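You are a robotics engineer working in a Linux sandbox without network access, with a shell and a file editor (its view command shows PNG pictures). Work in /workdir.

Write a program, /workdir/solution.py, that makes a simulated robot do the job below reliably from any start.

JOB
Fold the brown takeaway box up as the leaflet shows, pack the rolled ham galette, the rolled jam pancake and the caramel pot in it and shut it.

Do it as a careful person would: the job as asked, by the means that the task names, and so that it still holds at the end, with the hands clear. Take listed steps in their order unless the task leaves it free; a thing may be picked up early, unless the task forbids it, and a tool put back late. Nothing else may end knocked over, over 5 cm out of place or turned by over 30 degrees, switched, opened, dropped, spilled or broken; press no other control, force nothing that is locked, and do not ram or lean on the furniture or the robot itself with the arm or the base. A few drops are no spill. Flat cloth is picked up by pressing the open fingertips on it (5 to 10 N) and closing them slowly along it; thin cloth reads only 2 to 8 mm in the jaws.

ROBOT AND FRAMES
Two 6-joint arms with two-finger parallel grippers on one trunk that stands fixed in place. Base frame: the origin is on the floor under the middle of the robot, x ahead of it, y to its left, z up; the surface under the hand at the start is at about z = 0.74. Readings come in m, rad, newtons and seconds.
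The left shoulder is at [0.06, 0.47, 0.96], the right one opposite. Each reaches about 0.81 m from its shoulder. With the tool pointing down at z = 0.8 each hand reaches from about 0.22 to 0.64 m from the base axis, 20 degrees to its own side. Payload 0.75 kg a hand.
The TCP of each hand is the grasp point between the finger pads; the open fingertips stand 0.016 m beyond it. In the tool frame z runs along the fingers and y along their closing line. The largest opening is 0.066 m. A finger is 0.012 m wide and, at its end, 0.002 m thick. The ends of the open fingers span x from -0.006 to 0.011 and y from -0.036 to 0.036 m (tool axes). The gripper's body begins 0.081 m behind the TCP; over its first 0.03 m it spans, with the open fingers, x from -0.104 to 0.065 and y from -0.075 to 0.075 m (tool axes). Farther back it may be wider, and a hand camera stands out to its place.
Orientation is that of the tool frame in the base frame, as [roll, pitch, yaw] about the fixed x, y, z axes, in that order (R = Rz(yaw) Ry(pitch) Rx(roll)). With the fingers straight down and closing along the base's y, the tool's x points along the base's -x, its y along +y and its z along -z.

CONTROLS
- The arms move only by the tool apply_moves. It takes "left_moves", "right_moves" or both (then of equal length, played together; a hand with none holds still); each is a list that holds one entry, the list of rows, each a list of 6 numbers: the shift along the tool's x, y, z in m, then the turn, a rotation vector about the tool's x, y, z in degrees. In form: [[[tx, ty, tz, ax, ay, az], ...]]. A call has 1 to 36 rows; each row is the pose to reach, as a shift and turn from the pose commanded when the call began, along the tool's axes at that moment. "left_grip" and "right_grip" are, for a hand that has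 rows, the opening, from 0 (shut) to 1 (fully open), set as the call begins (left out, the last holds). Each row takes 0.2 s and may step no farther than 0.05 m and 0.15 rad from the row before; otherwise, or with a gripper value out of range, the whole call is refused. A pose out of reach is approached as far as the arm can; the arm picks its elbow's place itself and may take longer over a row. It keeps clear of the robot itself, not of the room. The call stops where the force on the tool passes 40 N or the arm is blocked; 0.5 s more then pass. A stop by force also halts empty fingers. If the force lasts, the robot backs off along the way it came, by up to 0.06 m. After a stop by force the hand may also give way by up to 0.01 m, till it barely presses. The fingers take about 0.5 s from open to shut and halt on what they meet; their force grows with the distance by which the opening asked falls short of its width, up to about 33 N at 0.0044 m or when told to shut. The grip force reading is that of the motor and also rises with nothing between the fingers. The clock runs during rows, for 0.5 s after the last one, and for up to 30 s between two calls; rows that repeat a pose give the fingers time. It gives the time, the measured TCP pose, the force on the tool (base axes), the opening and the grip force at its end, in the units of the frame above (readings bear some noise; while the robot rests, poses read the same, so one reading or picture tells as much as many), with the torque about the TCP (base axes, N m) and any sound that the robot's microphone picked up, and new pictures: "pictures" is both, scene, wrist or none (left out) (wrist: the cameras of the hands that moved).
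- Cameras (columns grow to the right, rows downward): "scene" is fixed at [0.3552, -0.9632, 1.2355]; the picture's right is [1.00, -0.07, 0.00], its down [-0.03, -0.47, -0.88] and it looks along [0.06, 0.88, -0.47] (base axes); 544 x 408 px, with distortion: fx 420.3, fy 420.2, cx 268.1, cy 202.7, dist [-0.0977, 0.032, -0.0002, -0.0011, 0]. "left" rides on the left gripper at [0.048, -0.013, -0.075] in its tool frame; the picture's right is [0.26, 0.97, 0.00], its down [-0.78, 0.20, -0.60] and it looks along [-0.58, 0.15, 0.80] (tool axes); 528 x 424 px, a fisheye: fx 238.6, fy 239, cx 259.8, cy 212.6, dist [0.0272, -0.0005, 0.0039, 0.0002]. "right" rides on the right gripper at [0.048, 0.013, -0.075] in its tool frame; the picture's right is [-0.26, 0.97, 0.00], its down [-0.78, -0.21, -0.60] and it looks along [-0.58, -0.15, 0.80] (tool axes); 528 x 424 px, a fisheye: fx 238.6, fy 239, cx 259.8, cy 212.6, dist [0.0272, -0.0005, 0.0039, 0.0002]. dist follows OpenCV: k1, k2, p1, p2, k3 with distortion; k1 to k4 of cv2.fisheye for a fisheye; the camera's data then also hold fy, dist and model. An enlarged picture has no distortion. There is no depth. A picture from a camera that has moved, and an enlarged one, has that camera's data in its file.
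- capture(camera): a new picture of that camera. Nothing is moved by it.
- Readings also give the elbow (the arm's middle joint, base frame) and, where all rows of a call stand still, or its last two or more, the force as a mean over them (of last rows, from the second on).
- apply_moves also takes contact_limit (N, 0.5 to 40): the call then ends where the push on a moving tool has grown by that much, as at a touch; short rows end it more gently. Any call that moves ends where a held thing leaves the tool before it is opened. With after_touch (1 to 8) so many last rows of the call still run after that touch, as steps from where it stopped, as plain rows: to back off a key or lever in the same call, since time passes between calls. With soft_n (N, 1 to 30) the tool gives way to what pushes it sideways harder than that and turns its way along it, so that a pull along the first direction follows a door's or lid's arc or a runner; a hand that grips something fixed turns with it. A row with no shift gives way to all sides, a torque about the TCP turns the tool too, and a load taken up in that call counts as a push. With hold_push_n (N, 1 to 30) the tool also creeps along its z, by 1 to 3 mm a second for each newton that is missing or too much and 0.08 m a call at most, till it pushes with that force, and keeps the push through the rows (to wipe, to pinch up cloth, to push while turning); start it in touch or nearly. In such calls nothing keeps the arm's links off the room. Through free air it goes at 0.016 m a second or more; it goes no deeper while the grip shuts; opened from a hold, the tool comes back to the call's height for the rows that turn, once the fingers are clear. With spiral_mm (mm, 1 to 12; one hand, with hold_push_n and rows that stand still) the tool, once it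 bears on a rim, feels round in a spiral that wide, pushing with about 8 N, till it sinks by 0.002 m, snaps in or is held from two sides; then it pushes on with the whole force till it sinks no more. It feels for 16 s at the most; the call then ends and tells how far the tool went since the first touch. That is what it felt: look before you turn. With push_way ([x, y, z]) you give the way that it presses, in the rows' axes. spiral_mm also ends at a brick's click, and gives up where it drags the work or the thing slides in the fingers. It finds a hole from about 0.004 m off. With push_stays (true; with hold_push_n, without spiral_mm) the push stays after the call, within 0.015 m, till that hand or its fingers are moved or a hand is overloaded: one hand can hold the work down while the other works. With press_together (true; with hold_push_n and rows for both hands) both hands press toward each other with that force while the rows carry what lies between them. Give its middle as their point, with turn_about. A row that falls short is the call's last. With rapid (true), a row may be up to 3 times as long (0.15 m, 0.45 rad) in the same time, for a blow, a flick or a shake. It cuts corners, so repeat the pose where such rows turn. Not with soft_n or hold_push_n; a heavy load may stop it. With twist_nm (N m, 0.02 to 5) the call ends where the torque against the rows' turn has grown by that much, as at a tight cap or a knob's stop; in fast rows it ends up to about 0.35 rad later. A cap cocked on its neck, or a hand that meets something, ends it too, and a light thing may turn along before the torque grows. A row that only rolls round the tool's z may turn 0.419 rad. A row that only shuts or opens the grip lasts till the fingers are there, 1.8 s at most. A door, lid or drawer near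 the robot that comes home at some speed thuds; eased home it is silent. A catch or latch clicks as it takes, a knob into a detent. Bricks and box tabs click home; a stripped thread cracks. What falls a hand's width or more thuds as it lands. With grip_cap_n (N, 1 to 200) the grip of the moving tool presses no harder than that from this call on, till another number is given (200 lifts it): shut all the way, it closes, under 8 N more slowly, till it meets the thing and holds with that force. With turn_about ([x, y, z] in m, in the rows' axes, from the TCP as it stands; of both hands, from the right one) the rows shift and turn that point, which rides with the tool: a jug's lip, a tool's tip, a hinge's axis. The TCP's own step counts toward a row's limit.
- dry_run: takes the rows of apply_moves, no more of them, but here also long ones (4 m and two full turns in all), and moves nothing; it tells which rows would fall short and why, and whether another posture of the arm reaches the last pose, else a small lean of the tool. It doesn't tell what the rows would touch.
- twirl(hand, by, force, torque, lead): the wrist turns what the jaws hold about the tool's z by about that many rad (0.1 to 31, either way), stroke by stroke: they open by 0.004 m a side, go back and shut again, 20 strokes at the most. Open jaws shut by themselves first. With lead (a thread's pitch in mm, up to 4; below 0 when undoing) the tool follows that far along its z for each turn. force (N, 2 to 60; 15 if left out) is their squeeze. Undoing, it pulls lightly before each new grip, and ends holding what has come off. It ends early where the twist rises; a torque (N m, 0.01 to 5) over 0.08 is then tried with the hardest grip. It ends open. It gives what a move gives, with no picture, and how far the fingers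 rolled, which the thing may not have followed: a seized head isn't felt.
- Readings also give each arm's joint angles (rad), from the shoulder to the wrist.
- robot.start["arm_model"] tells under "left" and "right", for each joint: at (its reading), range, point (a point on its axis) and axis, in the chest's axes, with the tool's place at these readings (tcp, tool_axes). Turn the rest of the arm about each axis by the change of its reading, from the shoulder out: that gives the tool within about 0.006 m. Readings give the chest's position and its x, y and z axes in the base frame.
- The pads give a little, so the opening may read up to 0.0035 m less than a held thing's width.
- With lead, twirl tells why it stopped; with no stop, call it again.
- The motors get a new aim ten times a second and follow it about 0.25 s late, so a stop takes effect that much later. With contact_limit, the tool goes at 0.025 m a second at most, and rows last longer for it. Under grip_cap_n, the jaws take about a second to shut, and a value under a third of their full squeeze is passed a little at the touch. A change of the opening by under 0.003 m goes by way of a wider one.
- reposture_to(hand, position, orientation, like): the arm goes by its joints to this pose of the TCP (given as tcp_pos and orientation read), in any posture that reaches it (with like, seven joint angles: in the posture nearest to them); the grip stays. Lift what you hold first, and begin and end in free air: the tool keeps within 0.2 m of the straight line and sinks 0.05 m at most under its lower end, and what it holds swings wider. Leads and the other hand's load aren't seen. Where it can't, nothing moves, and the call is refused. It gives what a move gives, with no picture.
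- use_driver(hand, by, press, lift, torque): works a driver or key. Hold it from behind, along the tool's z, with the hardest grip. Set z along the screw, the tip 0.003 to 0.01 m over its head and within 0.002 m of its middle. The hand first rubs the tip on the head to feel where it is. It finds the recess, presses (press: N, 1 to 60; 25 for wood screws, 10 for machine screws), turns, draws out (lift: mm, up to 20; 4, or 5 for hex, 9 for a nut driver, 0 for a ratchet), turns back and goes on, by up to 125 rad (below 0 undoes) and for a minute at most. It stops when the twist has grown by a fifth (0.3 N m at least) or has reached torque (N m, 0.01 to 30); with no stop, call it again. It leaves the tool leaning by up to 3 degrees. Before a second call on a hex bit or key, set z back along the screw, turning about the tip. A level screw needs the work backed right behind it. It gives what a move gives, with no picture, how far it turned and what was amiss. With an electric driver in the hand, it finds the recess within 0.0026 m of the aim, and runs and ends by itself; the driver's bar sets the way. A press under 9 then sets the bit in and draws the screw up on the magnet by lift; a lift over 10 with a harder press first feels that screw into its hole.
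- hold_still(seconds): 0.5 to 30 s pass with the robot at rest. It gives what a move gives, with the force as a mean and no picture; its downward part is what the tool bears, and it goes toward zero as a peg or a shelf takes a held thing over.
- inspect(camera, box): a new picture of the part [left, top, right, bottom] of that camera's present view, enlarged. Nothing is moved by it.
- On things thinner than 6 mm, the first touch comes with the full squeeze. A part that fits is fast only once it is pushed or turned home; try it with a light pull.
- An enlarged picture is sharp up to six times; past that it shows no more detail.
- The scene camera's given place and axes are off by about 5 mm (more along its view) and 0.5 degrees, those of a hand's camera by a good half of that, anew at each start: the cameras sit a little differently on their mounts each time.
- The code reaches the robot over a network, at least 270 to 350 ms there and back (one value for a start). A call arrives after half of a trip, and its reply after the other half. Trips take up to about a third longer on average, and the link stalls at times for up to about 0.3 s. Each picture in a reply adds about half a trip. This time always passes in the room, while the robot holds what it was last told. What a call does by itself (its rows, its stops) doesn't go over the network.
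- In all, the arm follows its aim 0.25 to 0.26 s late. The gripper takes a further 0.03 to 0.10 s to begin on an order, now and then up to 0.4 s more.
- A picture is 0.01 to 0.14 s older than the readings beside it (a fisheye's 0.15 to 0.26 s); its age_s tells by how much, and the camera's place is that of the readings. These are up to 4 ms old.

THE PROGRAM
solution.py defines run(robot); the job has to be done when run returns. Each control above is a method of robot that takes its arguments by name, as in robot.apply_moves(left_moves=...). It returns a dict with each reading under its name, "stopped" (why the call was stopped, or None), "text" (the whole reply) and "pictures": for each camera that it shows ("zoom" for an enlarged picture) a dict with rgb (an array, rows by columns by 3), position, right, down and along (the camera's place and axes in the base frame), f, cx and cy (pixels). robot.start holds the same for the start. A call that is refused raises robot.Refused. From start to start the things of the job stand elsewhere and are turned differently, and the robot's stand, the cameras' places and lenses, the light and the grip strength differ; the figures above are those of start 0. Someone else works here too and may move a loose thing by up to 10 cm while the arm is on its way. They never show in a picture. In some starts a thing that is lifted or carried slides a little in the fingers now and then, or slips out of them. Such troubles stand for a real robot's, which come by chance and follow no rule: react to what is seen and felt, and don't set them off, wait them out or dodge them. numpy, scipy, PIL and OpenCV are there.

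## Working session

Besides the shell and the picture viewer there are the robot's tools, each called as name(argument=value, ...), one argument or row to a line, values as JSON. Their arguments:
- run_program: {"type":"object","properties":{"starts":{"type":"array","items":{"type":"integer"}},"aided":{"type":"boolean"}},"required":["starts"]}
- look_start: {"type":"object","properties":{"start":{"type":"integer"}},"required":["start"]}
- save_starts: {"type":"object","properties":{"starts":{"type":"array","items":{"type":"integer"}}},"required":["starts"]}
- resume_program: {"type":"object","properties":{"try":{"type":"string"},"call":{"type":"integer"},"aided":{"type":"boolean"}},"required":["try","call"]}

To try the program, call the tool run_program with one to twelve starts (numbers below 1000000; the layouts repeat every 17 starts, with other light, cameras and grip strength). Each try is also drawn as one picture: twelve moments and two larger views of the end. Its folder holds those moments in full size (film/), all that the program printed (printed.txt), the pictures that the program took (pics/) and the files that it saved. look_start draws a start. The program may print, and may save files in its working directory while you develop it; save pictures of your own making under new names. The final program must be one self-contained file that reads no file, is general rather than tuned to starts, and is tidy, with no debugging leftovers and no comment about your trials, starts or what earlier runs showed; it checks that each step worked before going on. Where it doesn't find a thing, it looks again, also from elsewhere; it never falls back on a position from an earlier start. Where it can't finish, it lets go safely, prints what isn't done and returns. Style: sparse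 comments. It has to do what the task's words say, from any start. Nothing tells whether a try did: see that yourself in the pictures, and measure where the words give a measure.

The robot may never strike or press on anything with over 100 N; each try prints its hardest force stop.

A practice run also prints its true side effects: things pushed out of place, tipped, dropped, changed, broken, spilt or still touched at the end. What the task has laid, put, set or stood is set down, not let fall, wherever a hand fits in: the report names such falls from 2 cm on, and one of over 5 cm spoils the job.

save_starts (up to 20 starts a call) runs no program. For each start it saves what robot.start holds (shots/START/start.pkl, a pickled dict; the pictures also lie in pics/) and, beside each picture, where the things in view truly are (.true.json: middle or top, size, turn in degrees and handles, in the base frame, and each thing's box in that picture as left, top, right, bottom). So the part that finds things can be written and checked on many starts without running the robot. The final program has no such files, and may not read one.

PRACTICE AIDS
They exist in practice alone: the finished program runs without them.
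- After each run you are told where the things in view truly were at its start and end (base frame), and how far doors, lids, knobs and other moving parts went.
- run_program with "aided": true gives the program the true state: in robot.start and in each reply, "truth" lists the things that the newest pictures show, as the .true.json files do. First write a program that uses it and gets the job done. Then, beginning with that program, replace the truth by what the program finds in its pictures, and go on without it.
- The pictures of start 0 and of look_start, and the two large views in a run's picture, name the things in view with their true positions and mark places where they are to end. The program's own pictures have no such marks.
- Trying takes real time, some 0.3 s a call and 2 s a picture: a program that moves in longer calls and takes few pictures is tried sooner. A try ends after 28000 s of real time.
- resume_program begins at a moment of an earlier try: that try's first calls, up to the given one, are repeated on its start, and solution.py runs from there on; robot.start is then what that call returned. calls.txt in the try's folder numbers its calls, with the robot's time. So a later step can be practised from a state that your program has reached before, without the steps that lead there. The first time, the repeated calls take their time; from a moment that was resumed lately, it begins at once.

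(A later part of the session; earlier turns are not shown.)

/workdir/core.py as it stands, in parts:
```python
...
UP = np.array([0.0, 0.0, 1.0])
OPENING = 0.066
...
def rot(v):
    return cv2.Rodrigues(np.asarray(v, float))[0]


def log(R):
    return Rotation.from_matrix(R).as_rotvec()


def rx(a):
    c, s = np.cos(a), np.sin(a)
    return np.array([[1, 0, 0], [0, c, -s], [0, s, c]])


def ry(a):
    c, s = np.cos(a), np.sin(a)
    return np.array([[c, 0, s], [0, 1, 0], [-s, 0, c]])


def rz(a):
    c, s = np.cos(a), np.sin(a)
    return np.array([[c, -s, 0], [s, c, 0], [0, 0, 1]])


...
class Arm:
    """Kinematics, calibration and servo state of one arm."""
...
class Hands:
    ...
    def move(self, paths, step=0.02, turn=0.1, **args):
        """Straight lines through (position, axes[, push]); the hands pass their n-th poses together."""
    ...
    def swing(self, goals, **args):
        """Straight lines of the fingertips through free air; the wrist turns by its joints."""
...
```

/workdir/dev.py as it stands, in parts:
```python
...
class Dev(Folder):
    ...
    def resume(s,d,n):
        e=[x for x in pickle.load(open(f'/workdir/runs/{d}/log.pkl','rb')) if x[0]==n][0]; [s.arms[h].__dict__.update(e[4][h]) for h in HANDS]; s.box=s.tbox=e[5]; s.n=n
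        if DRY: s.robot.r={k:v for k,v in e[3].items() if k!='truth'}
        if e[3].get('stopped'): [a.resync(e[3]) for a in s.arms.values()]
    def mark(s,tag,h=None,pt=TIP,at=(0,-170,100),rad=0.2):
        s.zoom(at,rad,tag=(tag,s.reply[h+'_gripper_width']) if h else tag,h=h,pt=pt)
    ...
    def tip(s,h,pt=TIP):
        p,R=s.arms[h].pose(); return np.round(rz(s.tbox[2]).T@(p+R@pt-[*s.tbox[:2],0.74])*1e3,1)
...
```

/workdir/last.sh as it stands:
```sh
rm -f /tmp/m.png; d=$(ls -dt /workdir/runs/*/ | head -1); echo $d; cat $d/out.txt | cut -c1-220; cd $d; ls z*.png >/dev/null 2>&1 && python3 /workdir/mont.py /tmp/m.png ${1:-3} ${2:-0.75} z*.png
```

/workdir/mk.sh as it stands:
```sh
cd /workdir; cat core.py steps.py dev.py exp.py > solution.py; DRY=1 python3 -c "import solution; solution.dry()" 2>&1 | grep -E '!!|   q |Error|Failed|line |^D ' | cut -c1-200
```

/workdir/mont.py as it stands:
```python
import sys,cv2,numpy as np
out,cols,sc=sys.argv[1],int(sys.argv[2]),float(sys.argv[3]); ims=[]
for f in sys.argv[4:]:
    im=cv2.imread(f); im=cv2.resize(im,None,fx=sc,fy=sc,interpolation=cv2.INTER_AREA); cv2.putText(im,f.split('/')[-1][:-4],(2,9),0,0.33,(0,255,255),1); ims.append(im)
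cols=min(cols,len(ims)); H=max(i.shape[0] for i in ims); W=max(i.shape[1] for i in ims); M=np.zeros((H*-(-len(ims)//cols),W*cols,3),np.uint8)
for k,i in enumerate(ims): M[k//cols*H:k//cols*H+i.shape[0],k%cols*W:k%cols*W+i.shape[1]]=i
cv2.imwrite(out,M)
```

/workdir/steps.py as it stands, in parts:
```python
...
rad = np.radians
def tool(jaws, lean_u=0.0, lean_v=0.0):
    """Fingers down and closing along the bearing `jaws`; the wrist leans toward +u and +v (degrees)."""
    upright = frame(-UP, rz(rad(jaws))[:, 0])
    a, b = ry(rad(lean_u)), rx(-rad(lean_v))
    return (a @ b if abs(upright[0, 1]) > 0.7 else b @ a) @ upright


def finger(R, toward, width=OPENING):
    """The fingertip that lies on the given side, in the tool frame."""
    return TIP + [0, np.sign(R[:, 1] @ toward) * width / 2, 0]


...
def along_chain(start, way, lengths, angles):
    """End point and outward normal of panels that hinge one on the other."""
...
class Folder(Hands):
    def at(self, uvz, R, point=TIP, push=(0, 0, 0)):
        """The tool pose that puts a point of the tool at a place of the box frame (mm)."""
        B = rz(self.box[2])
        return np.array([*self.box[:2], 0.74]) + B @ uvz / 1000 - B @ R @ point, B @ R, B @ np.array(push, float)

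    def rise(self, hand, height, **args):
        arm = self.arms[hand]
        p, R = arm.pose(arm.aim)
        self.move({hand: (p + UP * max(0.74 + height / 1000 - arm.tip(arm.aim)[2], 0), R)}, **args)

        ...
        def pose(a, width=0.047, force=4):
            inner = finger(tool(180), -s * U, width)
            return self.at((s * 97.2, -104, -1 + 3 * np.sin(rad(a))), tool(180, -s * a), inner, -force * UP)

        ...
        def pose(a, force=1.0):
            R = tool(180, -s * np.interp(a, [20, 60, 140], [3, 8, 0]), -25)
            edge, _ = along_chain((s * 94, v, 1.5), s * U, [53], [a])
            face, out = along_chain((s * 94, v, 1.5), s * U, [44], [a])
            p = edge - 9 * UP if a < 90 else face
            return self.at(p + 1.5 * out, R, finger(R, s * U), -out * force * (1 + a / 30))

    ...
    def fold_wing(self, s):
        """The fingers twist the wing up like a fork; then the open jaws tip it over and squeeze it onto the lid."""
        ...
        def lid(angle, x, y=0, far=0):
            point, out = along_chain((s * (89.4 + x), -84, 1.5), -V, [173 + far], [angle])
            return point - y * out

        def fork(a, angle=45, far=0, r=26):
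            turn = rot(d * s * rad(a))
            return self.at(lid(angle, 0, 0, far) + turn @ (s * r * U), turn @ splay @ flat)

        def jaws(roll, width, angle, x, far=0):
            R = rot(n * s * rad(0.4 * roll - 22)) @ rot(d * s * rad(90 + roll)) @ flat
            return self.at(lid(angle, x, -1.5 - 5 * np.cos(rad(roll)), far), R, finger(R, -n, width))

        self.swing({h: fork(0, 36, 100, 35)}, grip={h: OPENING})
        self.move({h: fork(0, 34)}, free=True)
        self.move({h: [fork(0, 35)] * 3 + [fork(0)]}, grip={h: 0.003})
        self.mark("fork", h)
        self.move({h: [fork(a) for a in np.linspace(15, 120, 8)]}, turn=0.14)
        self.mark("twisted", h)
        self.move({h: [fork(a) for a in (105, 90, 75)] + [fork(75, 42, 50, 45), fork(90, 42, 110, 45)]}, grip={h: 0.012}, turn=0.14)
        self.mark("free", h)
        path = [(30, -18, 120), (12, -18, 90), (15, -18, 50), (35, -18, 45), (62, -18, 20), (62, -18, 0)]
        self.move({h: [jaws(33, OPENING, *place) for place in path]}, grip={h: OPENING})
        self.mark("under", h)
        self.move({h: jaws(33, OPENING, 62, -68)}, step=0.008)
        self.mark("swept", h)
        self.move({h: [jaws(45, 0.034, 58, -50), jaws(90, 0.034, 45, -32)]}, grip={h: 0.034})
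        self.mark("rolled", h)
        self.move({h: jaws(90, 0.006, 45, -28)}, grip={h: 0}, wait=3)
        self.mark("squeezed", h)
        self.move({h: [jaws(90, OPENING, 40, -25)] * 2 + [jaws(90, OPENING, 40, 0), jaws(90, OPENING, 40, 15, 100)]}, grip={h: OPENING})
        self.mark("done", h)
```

resume_program(
  try="044_start12",
  call=149,
  aided=true,
)

```text
start 12: the program ran to its end; ended at 369 s after 40 calls; force stops 0; side effects: crepe box front is still touched; crepe box inner is still touched; picture: runs/046_start12/film.png
truly, at the start (base frame, m): brown takeaway box middle [0.4, -0.122, 0.741], turned 179.0 degrees; rolled ham galette middle [0.539, 0.119, 0.752], turned 26.0 degrees; brown takeaway box inside top [0.4, -0.124, 0.743], turned 179.0 degrees; rolled jam pancake middle [0.425, 0.163, 0.752], turned -98.0 degrees; caramel pot middle [0.336, 0.225, 0.749], turned 149.0 degrees; brown takeaway box inner wall middle [0.402, 0.048, 0.741], turned to -0.0 degrees (shut 90.0, open 0.0); brown takeaway box wall top middle [0.402, 0.019, 0.741], turned to -0.0 degrees (shut 90.0, open 0.0); brown takeaway box front wall middle [0.401, -0.011, 0.741], turned to -0.0 degrees (shut 90.0, open 0.0); brown takeaway box right front ear middle [0.281, -0.01, 0.741], turned to -0.0 degrees (shut 90.0, open 0.0); brown takeaway box right side middle [0.279, -0.12, 0.741], turned to 0.0 degrees (shut 90.0, open 0.0); brown takeaway box left front ear middle [0.522, -0.014, 0.741], turned to -0.0 degrees (shut 90.0, open 0.0); brown takeaway box right back ear middle [0.278, -0.23, 0.741], turned to 0.0 degrees (shut 90.0, open 0.0); brown takeaway box back wall middle [0.398, -0.233, 0.741], turned to -0.0 degrees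 (shut 90.0, open 0.0); brown takeaway box right lid wing middle [0.287, -0.34, 0.741], turned to 0.0 degrees (shut 90.0, open 0.0); brown takeaway box left side middle [0.52, -0.124, 0.741], turned to 0.0 degrees (shut 90.0, open 0.0); brown takeaway box lid middle [0.397, -0.338, 0.741], turned to 0.0 degrees (shut 90.0, open 0.0)
truly, at the end (base frame, m): brown takeaway box middle [0.373, -0.03, 0.742], turned -176.0 degrees; rolled ham galette middle [0.539, 0.119, 0.752], turned 26.0 degrees; brown takeaway box inside top [0.373, -0.032, 0.743], turned -176.0 degrees; rolled jam pancake middle [0.425, 0.163, 0.752], turned -98.0 degrees; caramel pot middle [0.336, 0.225, 0.749], turned 149.0 degrees; brown takeaway box inner wall middle [0.368, 0.047, 0.768], turned to 89.7 degrees (shut 90.0, open 0.0); brown takeaway box front wall middle [0.368, 0.054, 0.768], turned to 89.5 degrees (shut 90.0, open 0.0); brown takeaway box wall top middle [0.368, 0.051, 0.794], turned to 90.9 degrees (shut 90.0, open 0.0); brown takeaway box left front ear middle [0.433, 0.055, 0.768], turned to 89.6 degrees (shut 90.0, open 0.0); brown takeaway box left side middle [0.467, -0.024, 0.768], turned to 89.3 degrees (shut 90.0, open 0.0); brown takeaway box right side middle [0.279, -0.036, 0.768], turned to 89.3 degrees (shut 90.0, open 0.0); brown takeaway box right lid wing middle [0.298, -0.227, 0.828], turned to 94.5 degrees (shut 90.0, open 0.0); brown takeaway box lid flap middle [0.392, -0.316, 0.859], turned to 0.1 degrees (shut 90.0, open 0.0); brown takeaway box left back ear middle [0.443, -0.108, 0.769], turned to 87.4 degrees (shut 90.0, open 0.0); brown takeaway box right back ear middle [0.314, -0.117, 0.769], turned to 86.0 degrees (shut 90.0, open 0.0); brown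 takeaway box back wall middle [0.38, -0.137, 0.755], turned to 30.3 degrees (shut 90.0, open 0.0)
truly, parts that move: brown takeaway box inner wall turns from 90 (shut) to 0 (open) degrees: -0 at the start, -0 to 89.7 on the way, 89.7 at the end; brown takeaway box wall top turns from 90 (shut) to 0 (open) degrees: -0 at the start, -0 to 90.9 on the way, 90.9 at the end; brown takeaway box front wall turns from 90 (shut) to 0 (open) degrees: -0 at the start, -0 to 90.1 on the way, 89.5 at the end; brown takeaway box right front ear turns from 90 (shut) to 0 (open) degrees: -0 at the start, -0 to 89.7 on the way, 89.6 at the end; brown takeaway box right side turns from 90 (shut) to 0 (open) degrees: 0 at the start, 0 to 89.3 on the way, 89.3 at the end; brown takeaway box left front ear turns from 90 (shut) to 0 (open) degrees: -0 at the start, -0 to 89.7 on the way, 89.6 at the end; brown takeaway box right back ear turns from 90 (shut) to 0 (open) degrees: 0 at the start, 0 to 87.3 on the way, 86 at the end; brown takeaway box back wall turns from 90 (shut) to 0 (open) degrees: -0 at the start, -0 to 55.7 on the way, 30.3 at the end
```

```bash
cd /workdir && sh last.sh 4 0.6 | grep -v '!!'
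```

```text
/workdir/runs/046_start12/
   >> stopped in row 5 (right hand): the held thing left the tool; the commanded pose is now the measured one
#155 t302 ('fork', 0.0027) {'K': 1, 'L': 4, 'EBp': 88} box [365.2 -28.   -0.2] [ 114.4 -207.7  123.8] [1.8, 0.6, -8.3]
#157 t308 ('twisted', 0.0019) {'Wp': 114, 'K': -5, 'L': 2, 'EBp': 87} box [364.  -31.   -0.6] [  81.7 -192.9  138.7] [10.5, 3.6, -3.1]
#159 t312 ('free', 0.0116) {'K': -1, 'Wp': 60, 'EBp': 87, 'EBn': 86} box [362.1 -32.   -1.9] [  98.8 -259.3  221.3] [13.8, 1.4, -1.9]
#161 t318 ('under', 0.0659) {'Wp': 60, 'L': 6, 'EBp': 87, 'EBn': 87} box [362.1 -32.   -1.9] [ 107.3 -159.3  166.2] [2.2, -0.4, 4.1]
#163 t321 ('swept', 0.0659) {'Wp': 60, 'L': 6, 'EBp': 87, 'EBn': 87} box [362.1 -32.   -1.9] [  59.8 -158.8  166.8] [10.4, 3.3, -3.6]
   >> stopped in row 5 (right hand): the held thing left the tool; the commanded pose is now the measured one
#166 t326 ('rolled', 0.034) {'Wp': 60, 'L': 2, 'EBp': 88} box [362.  -31.2  -2.1] [  65.  -190.9  138.7] [-10.4, -2.9, 1.0]
#168 t328 ('squeezed', 0.0019) {'Wp': 60, 'L': -3, 'EBp': 88} box [364.  -32.   -1.3] [  64.5 -201.2  129.3] [-8.5, -1.7, 2.3]
#170 t332 ('done', 0.0659) {'Wp': 60, 'EBp': 88, 'EBn': 86} box [364.  -32.   -1.3] [ 107.7 -266.8  204. ] [0.9, 1.1, -6.8]
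   >> stopped in row 5 (right hand): the held thing left the tool; the commanded pose is now the measured one
#175 t341 ('fork', 0.003) {'L': 1, 'EBp': 87, 'EBn': 86} box [364.  -31.   -1.3] [-111.4 -210.2  121.8] [1.9, -2.3, -5.7]
#177 t346 ('twisted', 0.0043) {'Wn': 111, 'K': -1, 'L': 2, 'EBn': 86, 'EBp': 87} box [365.  -31.   -0.6] [ -79.9 -194.4  134.9] [-9.9, -4.3, 1.1]
#179 t350 ('free', 0.0124) {'K': -1, 'Wn': 59, 'EBp': 87, 'EBn': 86, 'B': 30} box [366. -31.   0.] [ -96.1 -265.7  217.9] [-0.5, 0.6, -6.5]
#181 t357 ('under', 0.0659) {'Wn': 59, 'L': 3, 'EBp': 87, 'EBn': 87} box [366. -31.   0.] [-103.1 -164.9  162.4] [1.8, -1.1, 4.3]
#183 t360 ('swept', 0.0659) {'Wn': 87, 'L': 5, 'EBn': 87, 'EBp': 87} box [370.  -30.7   2.1] [ -68.5 -162.1  160.9] [-11.1, -2.9, 1.1]
#185 t363 ('rolled', 0.034) {'Wn': 109, 'L': 2, 'EBn': 86} box [373.4 -30.2   3.9] [ -86.3 -191.6  129.7] [4.9, 2.1, -4.0]
#187 t366 ('squeezed', 0.0027) {'Wn': 172, 'L': 2, 'EBn': 86} box [373.4 -30.2   3.9] [ -88.3 -200.6  122. ] [1.8, 3.0, 2.7]
#189 t369 ('done', 0.0659) {'Wn': 94, 'EBp': 87, 'EBn': 86} box [373.1 -30.    3.6] [-134.9 -265.3  196.6] [-1.0, 1.5, -6.0]
```

View /tmp/m.png

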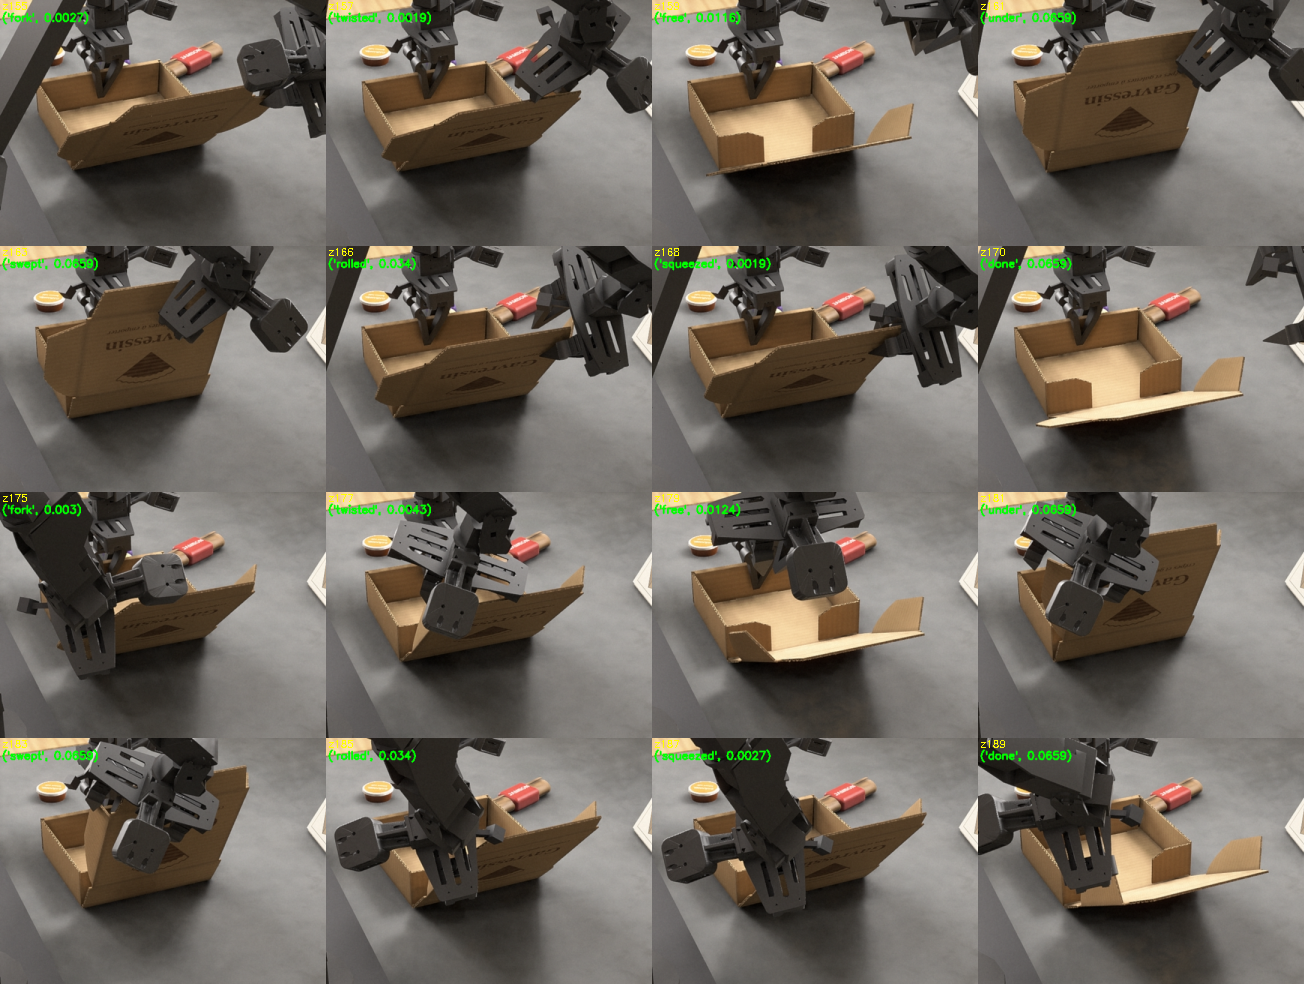

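```bash
cd /workdir && cat > hold.py <<'E'
import pickle,sys,numpy as np,solution as S
L=pickle.load(open(f'runs/{sys.argv[1]}/log.pkl','rb')); h=sys.argv[2]
st=pickle.load(open('shots/12/start.pkl','rb')); a=S.Arm(st,h)
for n,name,k,r,arms,tb in L:
    if name!='inspect': continue
    a.__dict__.update(arms[h]); p,R=a.pose(); rr=[x for x in L if x[0]<=n and h+'_ft_force' in x[3]][-1][3]
    print(n,np.round(tb*[1e3,1e3,57.3],1),'tip',np.round(S.rz(tb[2]).T@(a.tip()-[*tb[:2],.74])*1e3,1),'yaw %.1f'%np.degrees(np.arctan2(R[1,1],R[0,1])),'dq',np.degrees(a.q-a.aim).round(1),rr[h+'_gripper_width'],rr[h+'_ft_torque'])
E
python3 hold.py 046_start12 left
```

```text
155 [365.2 -28.   -0.2] tip [ 0.1 80.9 13.1] yaw 89.9 dq [ 0.  -0.2  0.6  0.4 -0.5  0.1] 0.0084 [0.18, 0.11, -0.16]
157 [364.  -31.   -0.6] tip [ 0.5 80.3 13. ] yaw 89.6 dq [-0.2 -0.   0.2  0.4 -0.8  0.2] 0.0084 [-0.07, -0.18, -0.04]
159 [362.1 -32.   -1.9] tip [ 0.1 80.8 13.2] yaw 88.8 dq [-0.3 -0.   0.2  0.3 -0.8  0.9] 0.0084 [-0.01, -0.16, -0.12]
161 [362.1 -32.   -1.9] tip [ 0.1 80.7 13.2] yaw 88.8 dq [-0.3 -0.   0.2  0.3 -0.8  0.9] 0.0084 [-0.03, -0.2, -0.17]
163 [362.1 -32.   -1.9] tip [ 0.  80.6 13.2] yaw 88.8 dq [-0.3  0.   0.1  0.3 -0.7  1. ] 0.0084 [0.04, 0.0, -0.17]
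166 [362.  -31.2  -2.1] tip [ 0.2 80.3 13. ] yaw 88.7 dq [-0.3 -0.   0.2  0.4 -0.8  1.1] 0.0084 [0.38, 0.16, -0.26]
168 [364.  -32.   -1.3] tip [-0.1 80.6 13.1] yaw 89.3 dq [-0.3 -0.1  0.2  0.4 -1.   0.4] 0.0084 [0.28, 0.05, -0.18]
170 [364.  -32.   -1.3] tip [-0.  80.7 13.1] yaw 89.3 dq [-0.2 -0.1  0.2  0.4 -1.   0.4] 0.0084 [0.31, 0.08, -0.15]
175 [364.  -31.   -1.3] tip [ 0.3 80.2 13.1] yaw 89.2 dq [-0.2 -0.   0.2  0.3 -0.9  0.7] 0.0084 [0.32, -0.05, -0.13]
177 [365.  -31.   -0.6] tip [ 0.2 80.3 13.1] yaw 89.7 dq [-0.2 -0.1  0.3  0.4 -1.   0.1] 0.0084 [-0.07, -0.12, -0.02]
179 [366. -31.   0.] tip [ 0.1 80.3 13.1] yaw 90.0 dq [-0.2 -0.1  0.4  0.4 -1.1 -0.2] 0.0084 [0.09, -0.1, 0.01]
181 [366. -31.   0.] tip [ 0.1 80.2 13. ] yaw 90.0 dq [-0.2 -0.1  0.3  0.4 -1.1 -0.2] 0.0084 [0.02, -0.11, -0.02]
183 [370.  -30.7   2.1] tip [ 0.2 81.  12.9] yaw 91.2 dq [-0.  -0.1  0.4  0.5 -1.1 -1.3] 0.0084 [0.23, -0.05, 0.12]
185 [373.4 -30.2   3.9] tip [-0.1 81.  12.8] yaw 91.8 dq [ 0.1 -0.1  0.4  0.4 -1.1 -1.7] 0.0084 [0.17, -0.11, 0.22]
187 [373.4 -30.2   3.9] tip [-0.3 80.9 12.7] yaw 91.7 dq [ 0.1 -0.1  0.3  0.4 -1.1 -1.6] 0.0084 [0.08, -0.03, 0.22]
189 [373.1 -30.    3.6] tip [-0.3 80.6 12.7] yaw 91.6 dq [ 0.1 -0.1  0.3  0.4 -1.1 -1.5] 0.0084 [0.18, -0.08, 0.26]
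```

```bash
cd /workdir && python3 - <<'E'
s=open('steps.py').read()
s=s.replace("jaws(33, OPENING, *place)","jaws(25, OPENING, *place)").replace("jaws(33, OPENING, 62, -68)","jaws(25, OPENING, 62, -84, -4)")
s=s.replace("(62, -18, 0)]","(62, -18, -4)]")
s=s.replace("[jaws(45, 0.034, 58, -50), jaws(90, 0.034, 45, -32)]}, grip={h: 0.034}","[jaws(40, 0.03, 58, -60, -4), jaws(90, 0.03, 45, -42, -4)]}, grip={h: 0.03}")
s=s.replace("jaws(90, 0.006, 45, -28)","jaws(90, 0.006, 45, -40, -4)").replace("jaws(90, OPENING, 40, -25)","jaws(90, OPENING, 40, -35)")
s+='''
    def fold_tuck(self):
        h = "right"

        def pose(lid, a, r=16):
            return self.at(along_chain((0, -84, 1.5), -V, [210, r], [lid, a])[0], tool(90, 0, lid + a - 90))

        self.swing({h: pose(33, 0, 75)}, grip={h: OPENING})
        self.move({h: pose(33, 0)}, free=True)
        self.move({h: [pose(33, 0)] * 3 + [pose(40, 0)]}, grip={h: 0.003})
        self.mark("fork", h)
        self.move({h: [pose(40 - a / 9, a) for a in np.linspace(15, 90, 6)]}, turn=0.14)
        self.mark("twisted", h)
        self.move({h: [pose(30, 75), pose(30, 55), pose(30, 55, 90)]}, grip={h: 0.03}, turn=0.14)
        self.mark("done", h)

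    def shut(self):
        """The open right hand rolls the lid over; the left one stops the box from sliding, then tucks the flap in."""
        def corner(lean):
            R = tool(90, 0, lean)
            return self.at((0, -85.5, 42), R, finger(R, -V), -4 * ry(0) @ R[:, 2] * -1)

        def stop(v, z, lean, width, push=(0, 0, 0)):
            R = tool(90, 0, lean)
            return self.at((0, v, z), R, finger(R, V, width), push)

        def flap(lid, a, force):
            point, out = along_chain((0, -84, 1.5), -V, [53, 157, 31], [90, lid, a])
            return stop(*(point + 1.5 * out)[1:], 55, 0, -force * out)

        under = [(-300, 50), (-245, 68), (-195, 130), (-140, 130)]
        self.swing({"right": self.at((0, -330, 170), tool(90, 0, -55))}, grip={"right": 0})
        self.move({"right": [self.at((0, v, z), tool(90, 0, -55)) for v, z in under]})
        self.mark("under", "right")
        self.move({"right": corner(-66)}, grip={"right": OPENING}, step=0.012)
        self.mark("corner", "right")
        self.move({"left": [stop(86, 14, 0, 0.02), stop(86, 43, 0, 0.02), stop(86, 43, 25, 0.02)]}, grip={"left": 0.02})
        self.move({"left": [stop(86, 43, 55, 0.02)]})
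        self.mark("stop", "left")
        self.move({"right": [corner(lean) for lean in np.linspace(-60, -34, 5)]})
        self.mark("half", "right")
        self.move({"left": [stop(135, 60, 55, 0), stop(125, 125, 55, 0), flap(60, 35, 0)]}, grip={"left": 0})
        self.mark("over", "left")
        self.move({"left": [flap(66, a, (a - 45) / 8) for a in np.linspace(45, 105, 5)]}, step=0.006)
        self.mark("pushed", "left")
        self.move({"left": flap(79, 105, 7), "right": corner(-22)}, step=0.006)
        self.mark("in", "left")
        self.move({"left": stop(95, 66, 55, 0), "right": corner(-12)}, step=0.006)
        self.mark("down", "right")
        self.move({"left": [stop(90, 85, 45, 0), stop(60, 80, 40, 0), stop(60, 56, 40, 0, -8 * UP)]}, step=0.01, wait=1)
        self.mark("pressed", "left")
        self.rise("right", 110)
        self.mark("right off", "left")
        self.rise("left", 110)
        self.mark("shut", "left")
'''
s=s.replace("-4 * ry(0) @ R[:, 2] * -1","4 * R[:, 2]")
open('steps.py','w').write(s)
E
cat > exp.py <<'E'
START=12
def go(b):
    b.resume('044_start12',149); h='right'
    p,R=b.arms[h].pose(b.arms[h].aim); b.move({h:(p-R[:,2]*0.07,R)})
    for s in(1,-1):
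        b.fold_wing(s); b.box=b.tbox
    b.fold_tuck(); b.box=b.tbox
    b.shut()
E
sh mk.sh
```

```text
(no output)
```

resume_program(
  try="044_start12",
  call=149,
  aided=true,
)

```text
start 12: the program ran to its end; ended at 336 s after 22 calls; force stops 0; side effects: crepe box front is still touched; crepe box inner is still touched; picture: runs/047_start12/film.png
truly, at the start (base frame, m): brown takeaway box middle [0.4, -0.122, 0.741], turned 179.0 degrees; rolled ham galette middle [0.539, 0.119, 0.752], turned 26.0 degrees; brown takeaway box inside top [0.4, -0.124, 0.743], turned 179.0 degrees; rolled jam pancake middle [0.425, 0.163, 0.752], turned -98.0 degrees; caramel pot middle [0.336, 0.225, 0.749], turned 149.0 degrees; brown takeaway box inner wall middle [0.402, 0.048, 0.741], turned to -0.0 degrees (shut 90.0, open 0.0); brown takeaway box wall top middle [0.402, 0.019, 0.741], turned to -0.0 degrees (shut 90.0, open 0.0); brown takeaway box front wall middle [0.401, -0.011, 0.741], turned to -0.0 degrees (shut 90.0, open 0.0); brown takeaway box right front ear middle [0.281, -0.01, 0.741], turned to -0.0 degrees (shut 90.0, open 0.0); brown takeaway box right side middle [0.279, -0.12, 0.741], turned to 0.0 degrees (shut 90.0, open 0.0); brown takeaway box left front ear middle [0.522, -0.014, 0.741], turned to -0.0 degrees (shut 90.0, open 0.0); brown takeaway box right back ear middle [0.278, -0.23, 0.741], turned to 0.0 degrees (shut 90.0, open 0.0); brown takeaway box back wall middle [0.398, -0.233, 0.741], turned to -0.0 degrees (shut 90.0, open 0.0); brown takeaway box right lid wing middle [0.287, -0.34, 0.741], turned to 0.0 degrees (shut 90.0, open 0.0); brown takeaway box left side middle [0.52, -0.124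, 0.741], turned to 0.0 degrees (shut 90.0, open 0.0); brown takeaway box lid middle [0.397, -0.338, 0.741], turned to 0.0 degrees (shut 90.0, open 0.0)
truly, at the end (base frame, m): brown takeaway box middle [0.348, -0.034, 0.741], turned 171.0 degrees; rolled ham galette middle [0.539, 0.119, 0.752], turned 26.0 degrees; brown takeaway box inside top [0.348, -0.036, 0.743], turned 171.0 degrees; rolled jam pancake middle [0.425, 0.163, 0.752], turned -98.0 degrees; caramel pot middle [0.336, 0.225, 0.749], turned 149.0 degrees; brown takeaway box front wall middle [0.361, 0.049, 0.768], turned to 89.5 degrees (shut 90.0, open 0.0); brown takeaway box inner wall middle [0.36, 0.043, 0.768], turned to 89.7 degrees (shut 90.0, open 0.0); brown takeaway box wall top middle [0.361, 0.046, 0.794], turned to 90.9 degrees (shut 90.0, open 0.0); brown takeaway box left front ear middle [0.425, 0.036, 0.768], turned to 89.6 degrees (shut 90.0, open 0.0); brown takeaway box right front ear middle [0.296, 0.056, 0.768], turned to 89.6 degrees (shut 90.0, open 0.0); brown takeaway box left side middle [0.442, -0.048, 0.768], turned to 89.3 degrees (shut 90.0, open 0.0); brown takeaway box right side middle [0.255, -0.02, 0.768], turned to 89.3 degrees (shut 90.0, open 0.0); brown takeaway box lid flap middle [0.305, -0.317, 0.857], turned to 0.0 degrees (shut 90.0, open 0.0); brown takeaway box right lid wing middle [0.209, -0.217, 0.808], turned to 0.2 degrees (shut 90.0, open 0.0); brown takeaway box left back ear middle [0.4, -0.125, 0.768], turned to 87.5 degrees (shut 90.0, open 0.0); brown takeaway box right back ear middle [0.271, -0.106, 0.768], turned to 86.0 degrees (shut 90.0, open 0.0)
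truly, parts that move: brown takeaway box inner wall turns from 90 (shut) to 0 (open) degrees: -0 at the start, -0 to 89.7 on the way, 89.7 at the end; brown takeaway box wall top turns from 90 (shut) to 0 (open) degrees: -0 at the start, -0 to 90.9 on the way, 90.9 at the end; brown takeaway box front wall turns from 90 (shut) to 0 (open) degrees: -0 at the start, -0 to 90.1 on the way, 89.5 at the end; brown takeaway box right front ear turns from 90 (shut) to 0 (open) degrees: -0 at the start, -0 to 89.7 on the way, 89.6 at the end; brown takeaway box right side turns from 90 (shut) to 0 (open) degrees: 0 at the start, 0 to 89.3 on the way, 89.3 at the end; brown takeaway box left front ear turns from 90 (shut) to 0 (open) degrees: -0 at the start, -0 to 89.7 on the way, 89.6 at the end; brown takeaway box right back ear turns from 90 (shut) to 0 (open) degrees: 0 at the start, 0 to 87.3 on the way, 86 at the end; brown takeaway box back wall turns from 90 (shut) to 0 (open) degrees: -0 at the start, -0 to 28.1 on the way, 28.1 at the end
```

```bash
cd /workdir && sh last.sh 4 0.6 | grep -v '!!' | grep -v 'held thing' | sed "s/, 'EB[np]': 8[678]//g"; cd runs/047*; python3 ../../mont.py /tmp/m.png 4 0.6 $(ls z*.png | tail -12)
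```

```text
/workdir/runs/047_start12/
#155 t302 ('fork', 0.0027) {'K': 1, 'L': 4} box [365.2 -28.   -0.2] [ 114.4 -207.7  123.8] [1.8, 0.6, -8.3]
#157 t308 ('twisted', 0.0038) {'Wp': 112, 'K': -3, 'L': 2} box [364.  -31.   -0.6] [  81.4 -191.7  139.4] [8.4, 3.7, 0.2]
#159 t312 ('free', 0.0119) {'K': -2, 'Wp': 59} box [362.1 -32.   -1.9] [  99.6 -259.6  221.5] [13.1, 1.6, -2.6]
#161 t318 ('under', 0.0659) {'Wp': 59, 'L': 6} box [362.1 -32.   -1.9] [ 109.2 -162.   160.8] [2.1, -0.4, 4.2]
#163 t321 ('swept', 0.0659) {'Wp': 82, 'L': 6} box [354.  -33.9  -5.5] [  70.  -160.6  163.3] [13.0, 2.5, -4.4]
#165 t325 ('rolled', 0.03) {'Wp': 59, 'L': 6} box [347.9 -34.   -9.1] [  96.7 -180.3  129.9] [-8.5, -2.4, 1.9]
#167 t327 ('squeezed', 0.0) {'Wp': 59, 'L': 5} box [347.9 -34.   -9.1] [  97.7 -188.2  120.7] [1.5, 0.6, 2.7]
#169 t331 ('done', 0.0656) {'Wp': 59, 'B': 28} box [348.  -33.8  -8.9] [ 159.9 -247.2  198.7] [1.1, -0.3, -6.4]
   >> right hand out of reach, approached as far as the arm can: row 1 (row 1: the arm would meet the robot's body; short by 0.016 m and 0.017 rad)
EXC Stopped('a pose was out of reach') ['go:b.fold_wing(s); b.box=b.tbox', 'fold_wing:self.move({h: fork(0, 34)}, free=True)', 'send:raise Stopped(stop or "a pose was out of reach")']
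```

View /tmp/m.png

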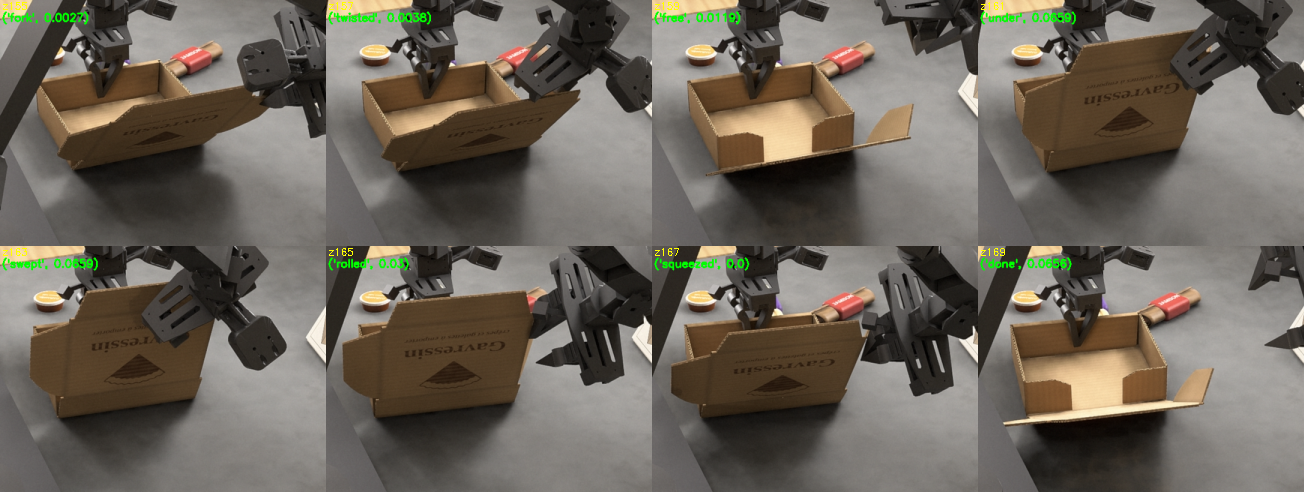

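```bash
cd /workdir && python3 - <<'E'
s=open('steps.py').read()
i=s.index("        def jaws(roll"); j=s.index("        self.swing({h: fork(0, 36")
s=s[:i]+'''        def jaws(roll, width, angle, x, far=-4):
            pitch = max(angle - 45 - (76 - roll) / 4, 0)
            R = rx(-rad(pitch)) @ rot(n * s * rad(0.4 * roll - 22)) @ rot(d * s * rad(90 + roll)) @ flat
            return self.at(lid(angle, x, -1.5 - 5 * np.cos(rad(roll)), far), R, finger(R, -n, width))

'''+s[j:]
i=s.index("        path = [(30, -18, 120)"); j=s.index("    def fold_tuck")
s=s[:i]+'''        path = [(30, -18, 120), (12, -18, 90), (15, -18, 50), (35, -18, 45), (62, -18, 20), (78, -18), (92, -18)]
        self.move({h: [jaws(26, OPENING, *place) for place in path]}, grip={h: OPENING})
        self.mark("under", h)
        self.move({h: jaws(26, OPENING, 92, -76)}, step=0.008)
        self.mark("swept", h)
        self.move({h: [jaws(40, 0.03, 92, -54), jaws(90, 0.03, 92, -38)]}, grip={h: 0.03})
        self.mark("rolled", h)
        self.move({h: jaws(90, 0.006, 92, -34)}, grip={h: 0}, wait=3)
        self.mark("squeezed", h)
        path = [(88, -30), (88, -30), (70, -10), (50, -10), (35, -10), (30, -10, 100)]
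        self.move({h: [jaws(90, OPENING, *place) for place in path]}, grip={h: OPENING})
        self.mark("done", h)

'''+s[j:]
open('steps.py','w').write(s)
E
cat > exp.py <<'E'
START=12
def go(b):
    b.resume('044_start12',149); h='right'
    p,R=b.arms[h].pose(b.arms[h].aim); b.move({h:(p-R[:,2]*0.07,R),'left':(*b.arms['left'].pose(b.arms['left'].aim),-13*UP)})
    for s in(1,-1):
        b.fold_wing(s); b.box=b.tbox
    b.fold_tuck(); b.box=b.tbox
    b.shut()
E
sh mk.sh
```

```text
  !! 168 fold_wing:self.move({h: [jaws(40, 0.03, 92, -54), jaws(90, 0 {'rroom': -17}
     q right [ 0.92  0.34  1.57  0.1   1.2  -3.12]
  !! 170 fold_wing:self.move({h: [jaws(90, OPENING, *place) for place {'rroom': 8}
```

```bash
cd /workdir && sed -i 's/rot(d \* s \* rad(90 + roll)) @ flat/rot(d * s * rad(roll - 90)) @ tool(90, 0, -45)/' steps.py && sh mk.sh
```

```text
(no output)
```

resume_program(
  try="044_start12",
  call=149,
  aided=true,
)

```text
start 12: the program ran to its end; ended at 361 s after 30 calls; force stops 0; side effects: crepe box front is still touched; crepe box inner is still touched; picture: runs/048_start12/film.png
truly, at the start (base frame, m): brown takeaway box middle [0.4, -0.122, 0.741], turned 179.0 degrees; rolled ham galette middle [0.539, 0.119, 0.752], turned 26.0 degrees; brown takeaway box inside top [0.4, -0.124, 0.743], turned 179.0 degrees; rolled jam pancake middle [0.425, 0.163, 0.752], turned -98.0 degrees; caramel pot middle [0.336, 0.225, 0.749], turned 149.0 degrees; brown takeaway box inner wall middle [0.402, 0.048, 0.741], turned to -0.0 degrees (shut 90.0, open 0.0); brown takeaway box wall top middle [0.402, 0.019, 0.741], turned to -0.0 degrees (shut 90.0, open 0.0); brown takeaway box front wall middle [0.401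, -0.011, 0.741], turned to -0.0 degrees (shut 90.0, open 0.0); brown takeaway box right front ear middle [0.281, -0.01, 0.741], turned to -0.0 degrees (shut 90.0, open 0.0); brown takeaway box right side middle [0.279, -0.12, 0.741], turned to 0.0 degrees (shut 90.0, open 0.0); brown takeaway box left front ear middle [0.522, -0.014, 0.741], turned to -0.0 degrees (shut 90.0, open 0.0); brown takeaway box right back ear middle [0.278, -0.23, 0.741], turned to 0.0 degrees (shut 90.0, open 0.0); brown takeaway box back wall middle [0.398, -0.233, 0.741], turned to -0.0 degrees (shut 90.0, open 0.0); brown takeaway box right lid wing middle [0.287, -0.34, 0.741], turned to 0.0 degrees (shut 90.0, open 0.0); brown takeaway box left side middle [0.52, -0.124, 0.741], turned to 0.0 degrees (shut 90.0, open 0.0); brown takeaway box lid middle [0.397, -0.338, 0.741], turned to 0.0 degrees (shut 90.0, open 0.0)
truly, at the end (base frame, m): brown takeaway box middle [0.359, -0.032, 0.742], turned 177.0 degrees; rolled ham galette middle [0.539, 0.119, 0.752], turned 26.0 degrees; brown takeaway box inside top [0.359, -0.034, 0.743], turned 177.0 degrees; rolled jam pancake middle [0.425, 0.163, 0.752], turned -98.0 degrees; caramel pot middle [0.336, 0.225, 0.749], turned 149.0 degrees; brown takeaway box front wall middle [0.363, 0.052, 0.768], turned to 89.8 degrees (shut 90.0, open 0.0); brown takeaway box inner wall middle [0.363, 0.045, 0.768], turned to 89.5 degrees (shut 90.0, open 0.0); brown takeaway box wall top middle [0.363, 0.048, 0.794], turned to 91.0 degrees (shut 90.0, open 0.0); brown takeaway box left front ear middle [0.428, 0.045, 0.768], turned to 89.6 degrees (shut 90.0, open 0.0); brown takeaway box left side middle [0.453, -0.037, 0.768], turned to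 89.3 degrees (shut 90.0, open 0.0); brown takeaway box right side middle [0.265, -0.028, 0.768], turned to 89.3 degrees (shut 90.0, open 0.0); brown takeaway box lid flap middle [0.346, -0.301, 0.884], turned to -1.4 degrees (shut 90.0, open 0.0); brown takeaway box right lid wing middle [0.251, -0.208, 0.838], turned to 60.2 degrees (shut 90.0, open 0.0); brown takeaway box left back ear middle [0.42, -0.117, 0.768], turned to 87.4 degrees (shut 90.0, open 0.0); brown takeaway box right back ear middle [0.29, -0.112, 0.768], turned to 86.0 degrees (shut 90.0, open 0.0); brown takeaway box back wall middle [0.354, -0.138, 0.757], turned to 35.7 degrees (shut 90.0, open 0.0)
truly, parts that move: brown takeaway box inner wall turns from 90 (shut) to 0 (open) degrees: -0 at the start, -0 to 89.7 on the way, 89.5 at the end; brown takeaway box wall top turns from 90 (shut) to 0 (open) degrees: -0 at the start, -0 to 91 on the way, 91 at the end; brown takeaway box front wall turns from 90 (shut) to 0 (open) degrees: -0 at the start, -0 to 90.2 on the way, 89.8 at the end; brown takeaway box right front ear turns from 90 (shut) to 0 (open) degrees: -0 at the start, -0 to 89.8 on the way, 89.6 at the end; brown takeaway box right side turns from 90 (shut) to 0 (open) degrees: 0 at the start, 0 to 89.3 on the way, 89.3 at the end; brown takeaway box left front ear turns from 90 (shut) to 0 (open) degrees: -0 at the start, -0 to 89.8 on the way, 89.6 at the end; brown takeaway box right back ear turns from 90 (shut) to 0 (open) degrees: 0 at the start, 0 to 86 on the way, 86 at the end; brown takeaway box back wall turns from 90 (shut) to 0 (open) degrees: -0 at the start, -0 to 86.5 on the way, 35.7 at the end
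```

```bash
cd /workdir && cat > l2.sh <<'E'
d=$(ls -dt /workdir/runs/*/ | head -1); echo $d; grep -v '!!' $d/out.txt | grep -v 'held thing' | sed "s/, 'EB[np]': 8[678]//g; s/'//g; s/  */ /g" | cut -c1-200; cd $d; python3 /workdir/mont.py /tmp/m.png ${2:-4} ${3:-0.6} $(ls z*.png | tail -${1:-12})
E
sh l2.sh 12
```

```text
/workdir/runs/048_start12/
#155 t302 (fork, 0.0027) {K: 1, L: 4} box [366. -28. 0.] [ 114.4 -208.3 124.2] [7.3, 2.1, -7.4]
#157 t308 (twisted, 0.0043) {Wp: 110, K: -4, L: 3} box [364.1 -29.5 -1. ] [ 83. -193. 139.1] [13.1, 3.7, -3.7]
#159 t312 (free, 0.0122) {K: -2, Wp: 57} box [363.1 -30. -1.9] [ 100. -262. 220.8] [12.0, 2.5, -0.7]
#161 t319 (under, 0.0659) {Wp: 57, L: 9, B: 85, EBp: 89} box [363.6 -30.2 -1.6] [107.7 -71.9 177.7] [-9.7, -10.0, -1.0]
#163 t322 (swept, 0.0659) {Wp: 89, L: 9, EBp: 89, B: 83} box [361.8 -31. -2.4] [ 67.8 -79.7 180.2] [15.9, 9.0, -0.7]
#165 t326 (rolled, 0.0302) {Wp: 123, L: 10, EBp: 89, B: 85} box [355. -31.6 -6.3] [ 81.3 -62.4 170.3] [-13.3, -15.6, -3.5]
#167 t328 (squeezed, 0.0043) {Wp: 172, L: 10, EBp: 89, B: 86} box [355.2 -31.8 -6.1] [ 81.7 -70.4 171.8] [20.2, 19.1, 1.4]
#169 t334 (done, 0.0656) {Wp: 95} box [355.6 -31.6 -5.8] [ 116.7 -288.3 159.2] [0.3, 0.8, -6.3]
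#174 t343 (fork, 0.003) {L: 3} box [356.1 -31.4 -5.2] [-114.3 -207.6 121.7] [3.1, -2.0, -6.4]
#176 t348 (twisted, 0.0019) {Wn: 113, K: -2, L: 4} box [355.7 -32.2 -5.6] [ -77.9 -193.2 136. ] [-4.7, -4.9, 0.1]
#178 t352 (free, 0.0119) {K: -1, Wn: 60} box [358.7 -32.5 -3.4] [-104.3 -260.6 217.8] [-0.5, 0.5, -6.1]
 >> stops so far: 1
 >> stopped in row 34 (right hand): the arm was blocked (arm near the robots body); the commanded pose is now the measured one
EXC Stopped("stopped in row 34 (right hand): the arm was blocked (arm near the robots body); the commanded pose is now the measured one") [go:b.fold_wing(s); b.box=b.tbox, fold_wing:self.move({h: [jaw
```

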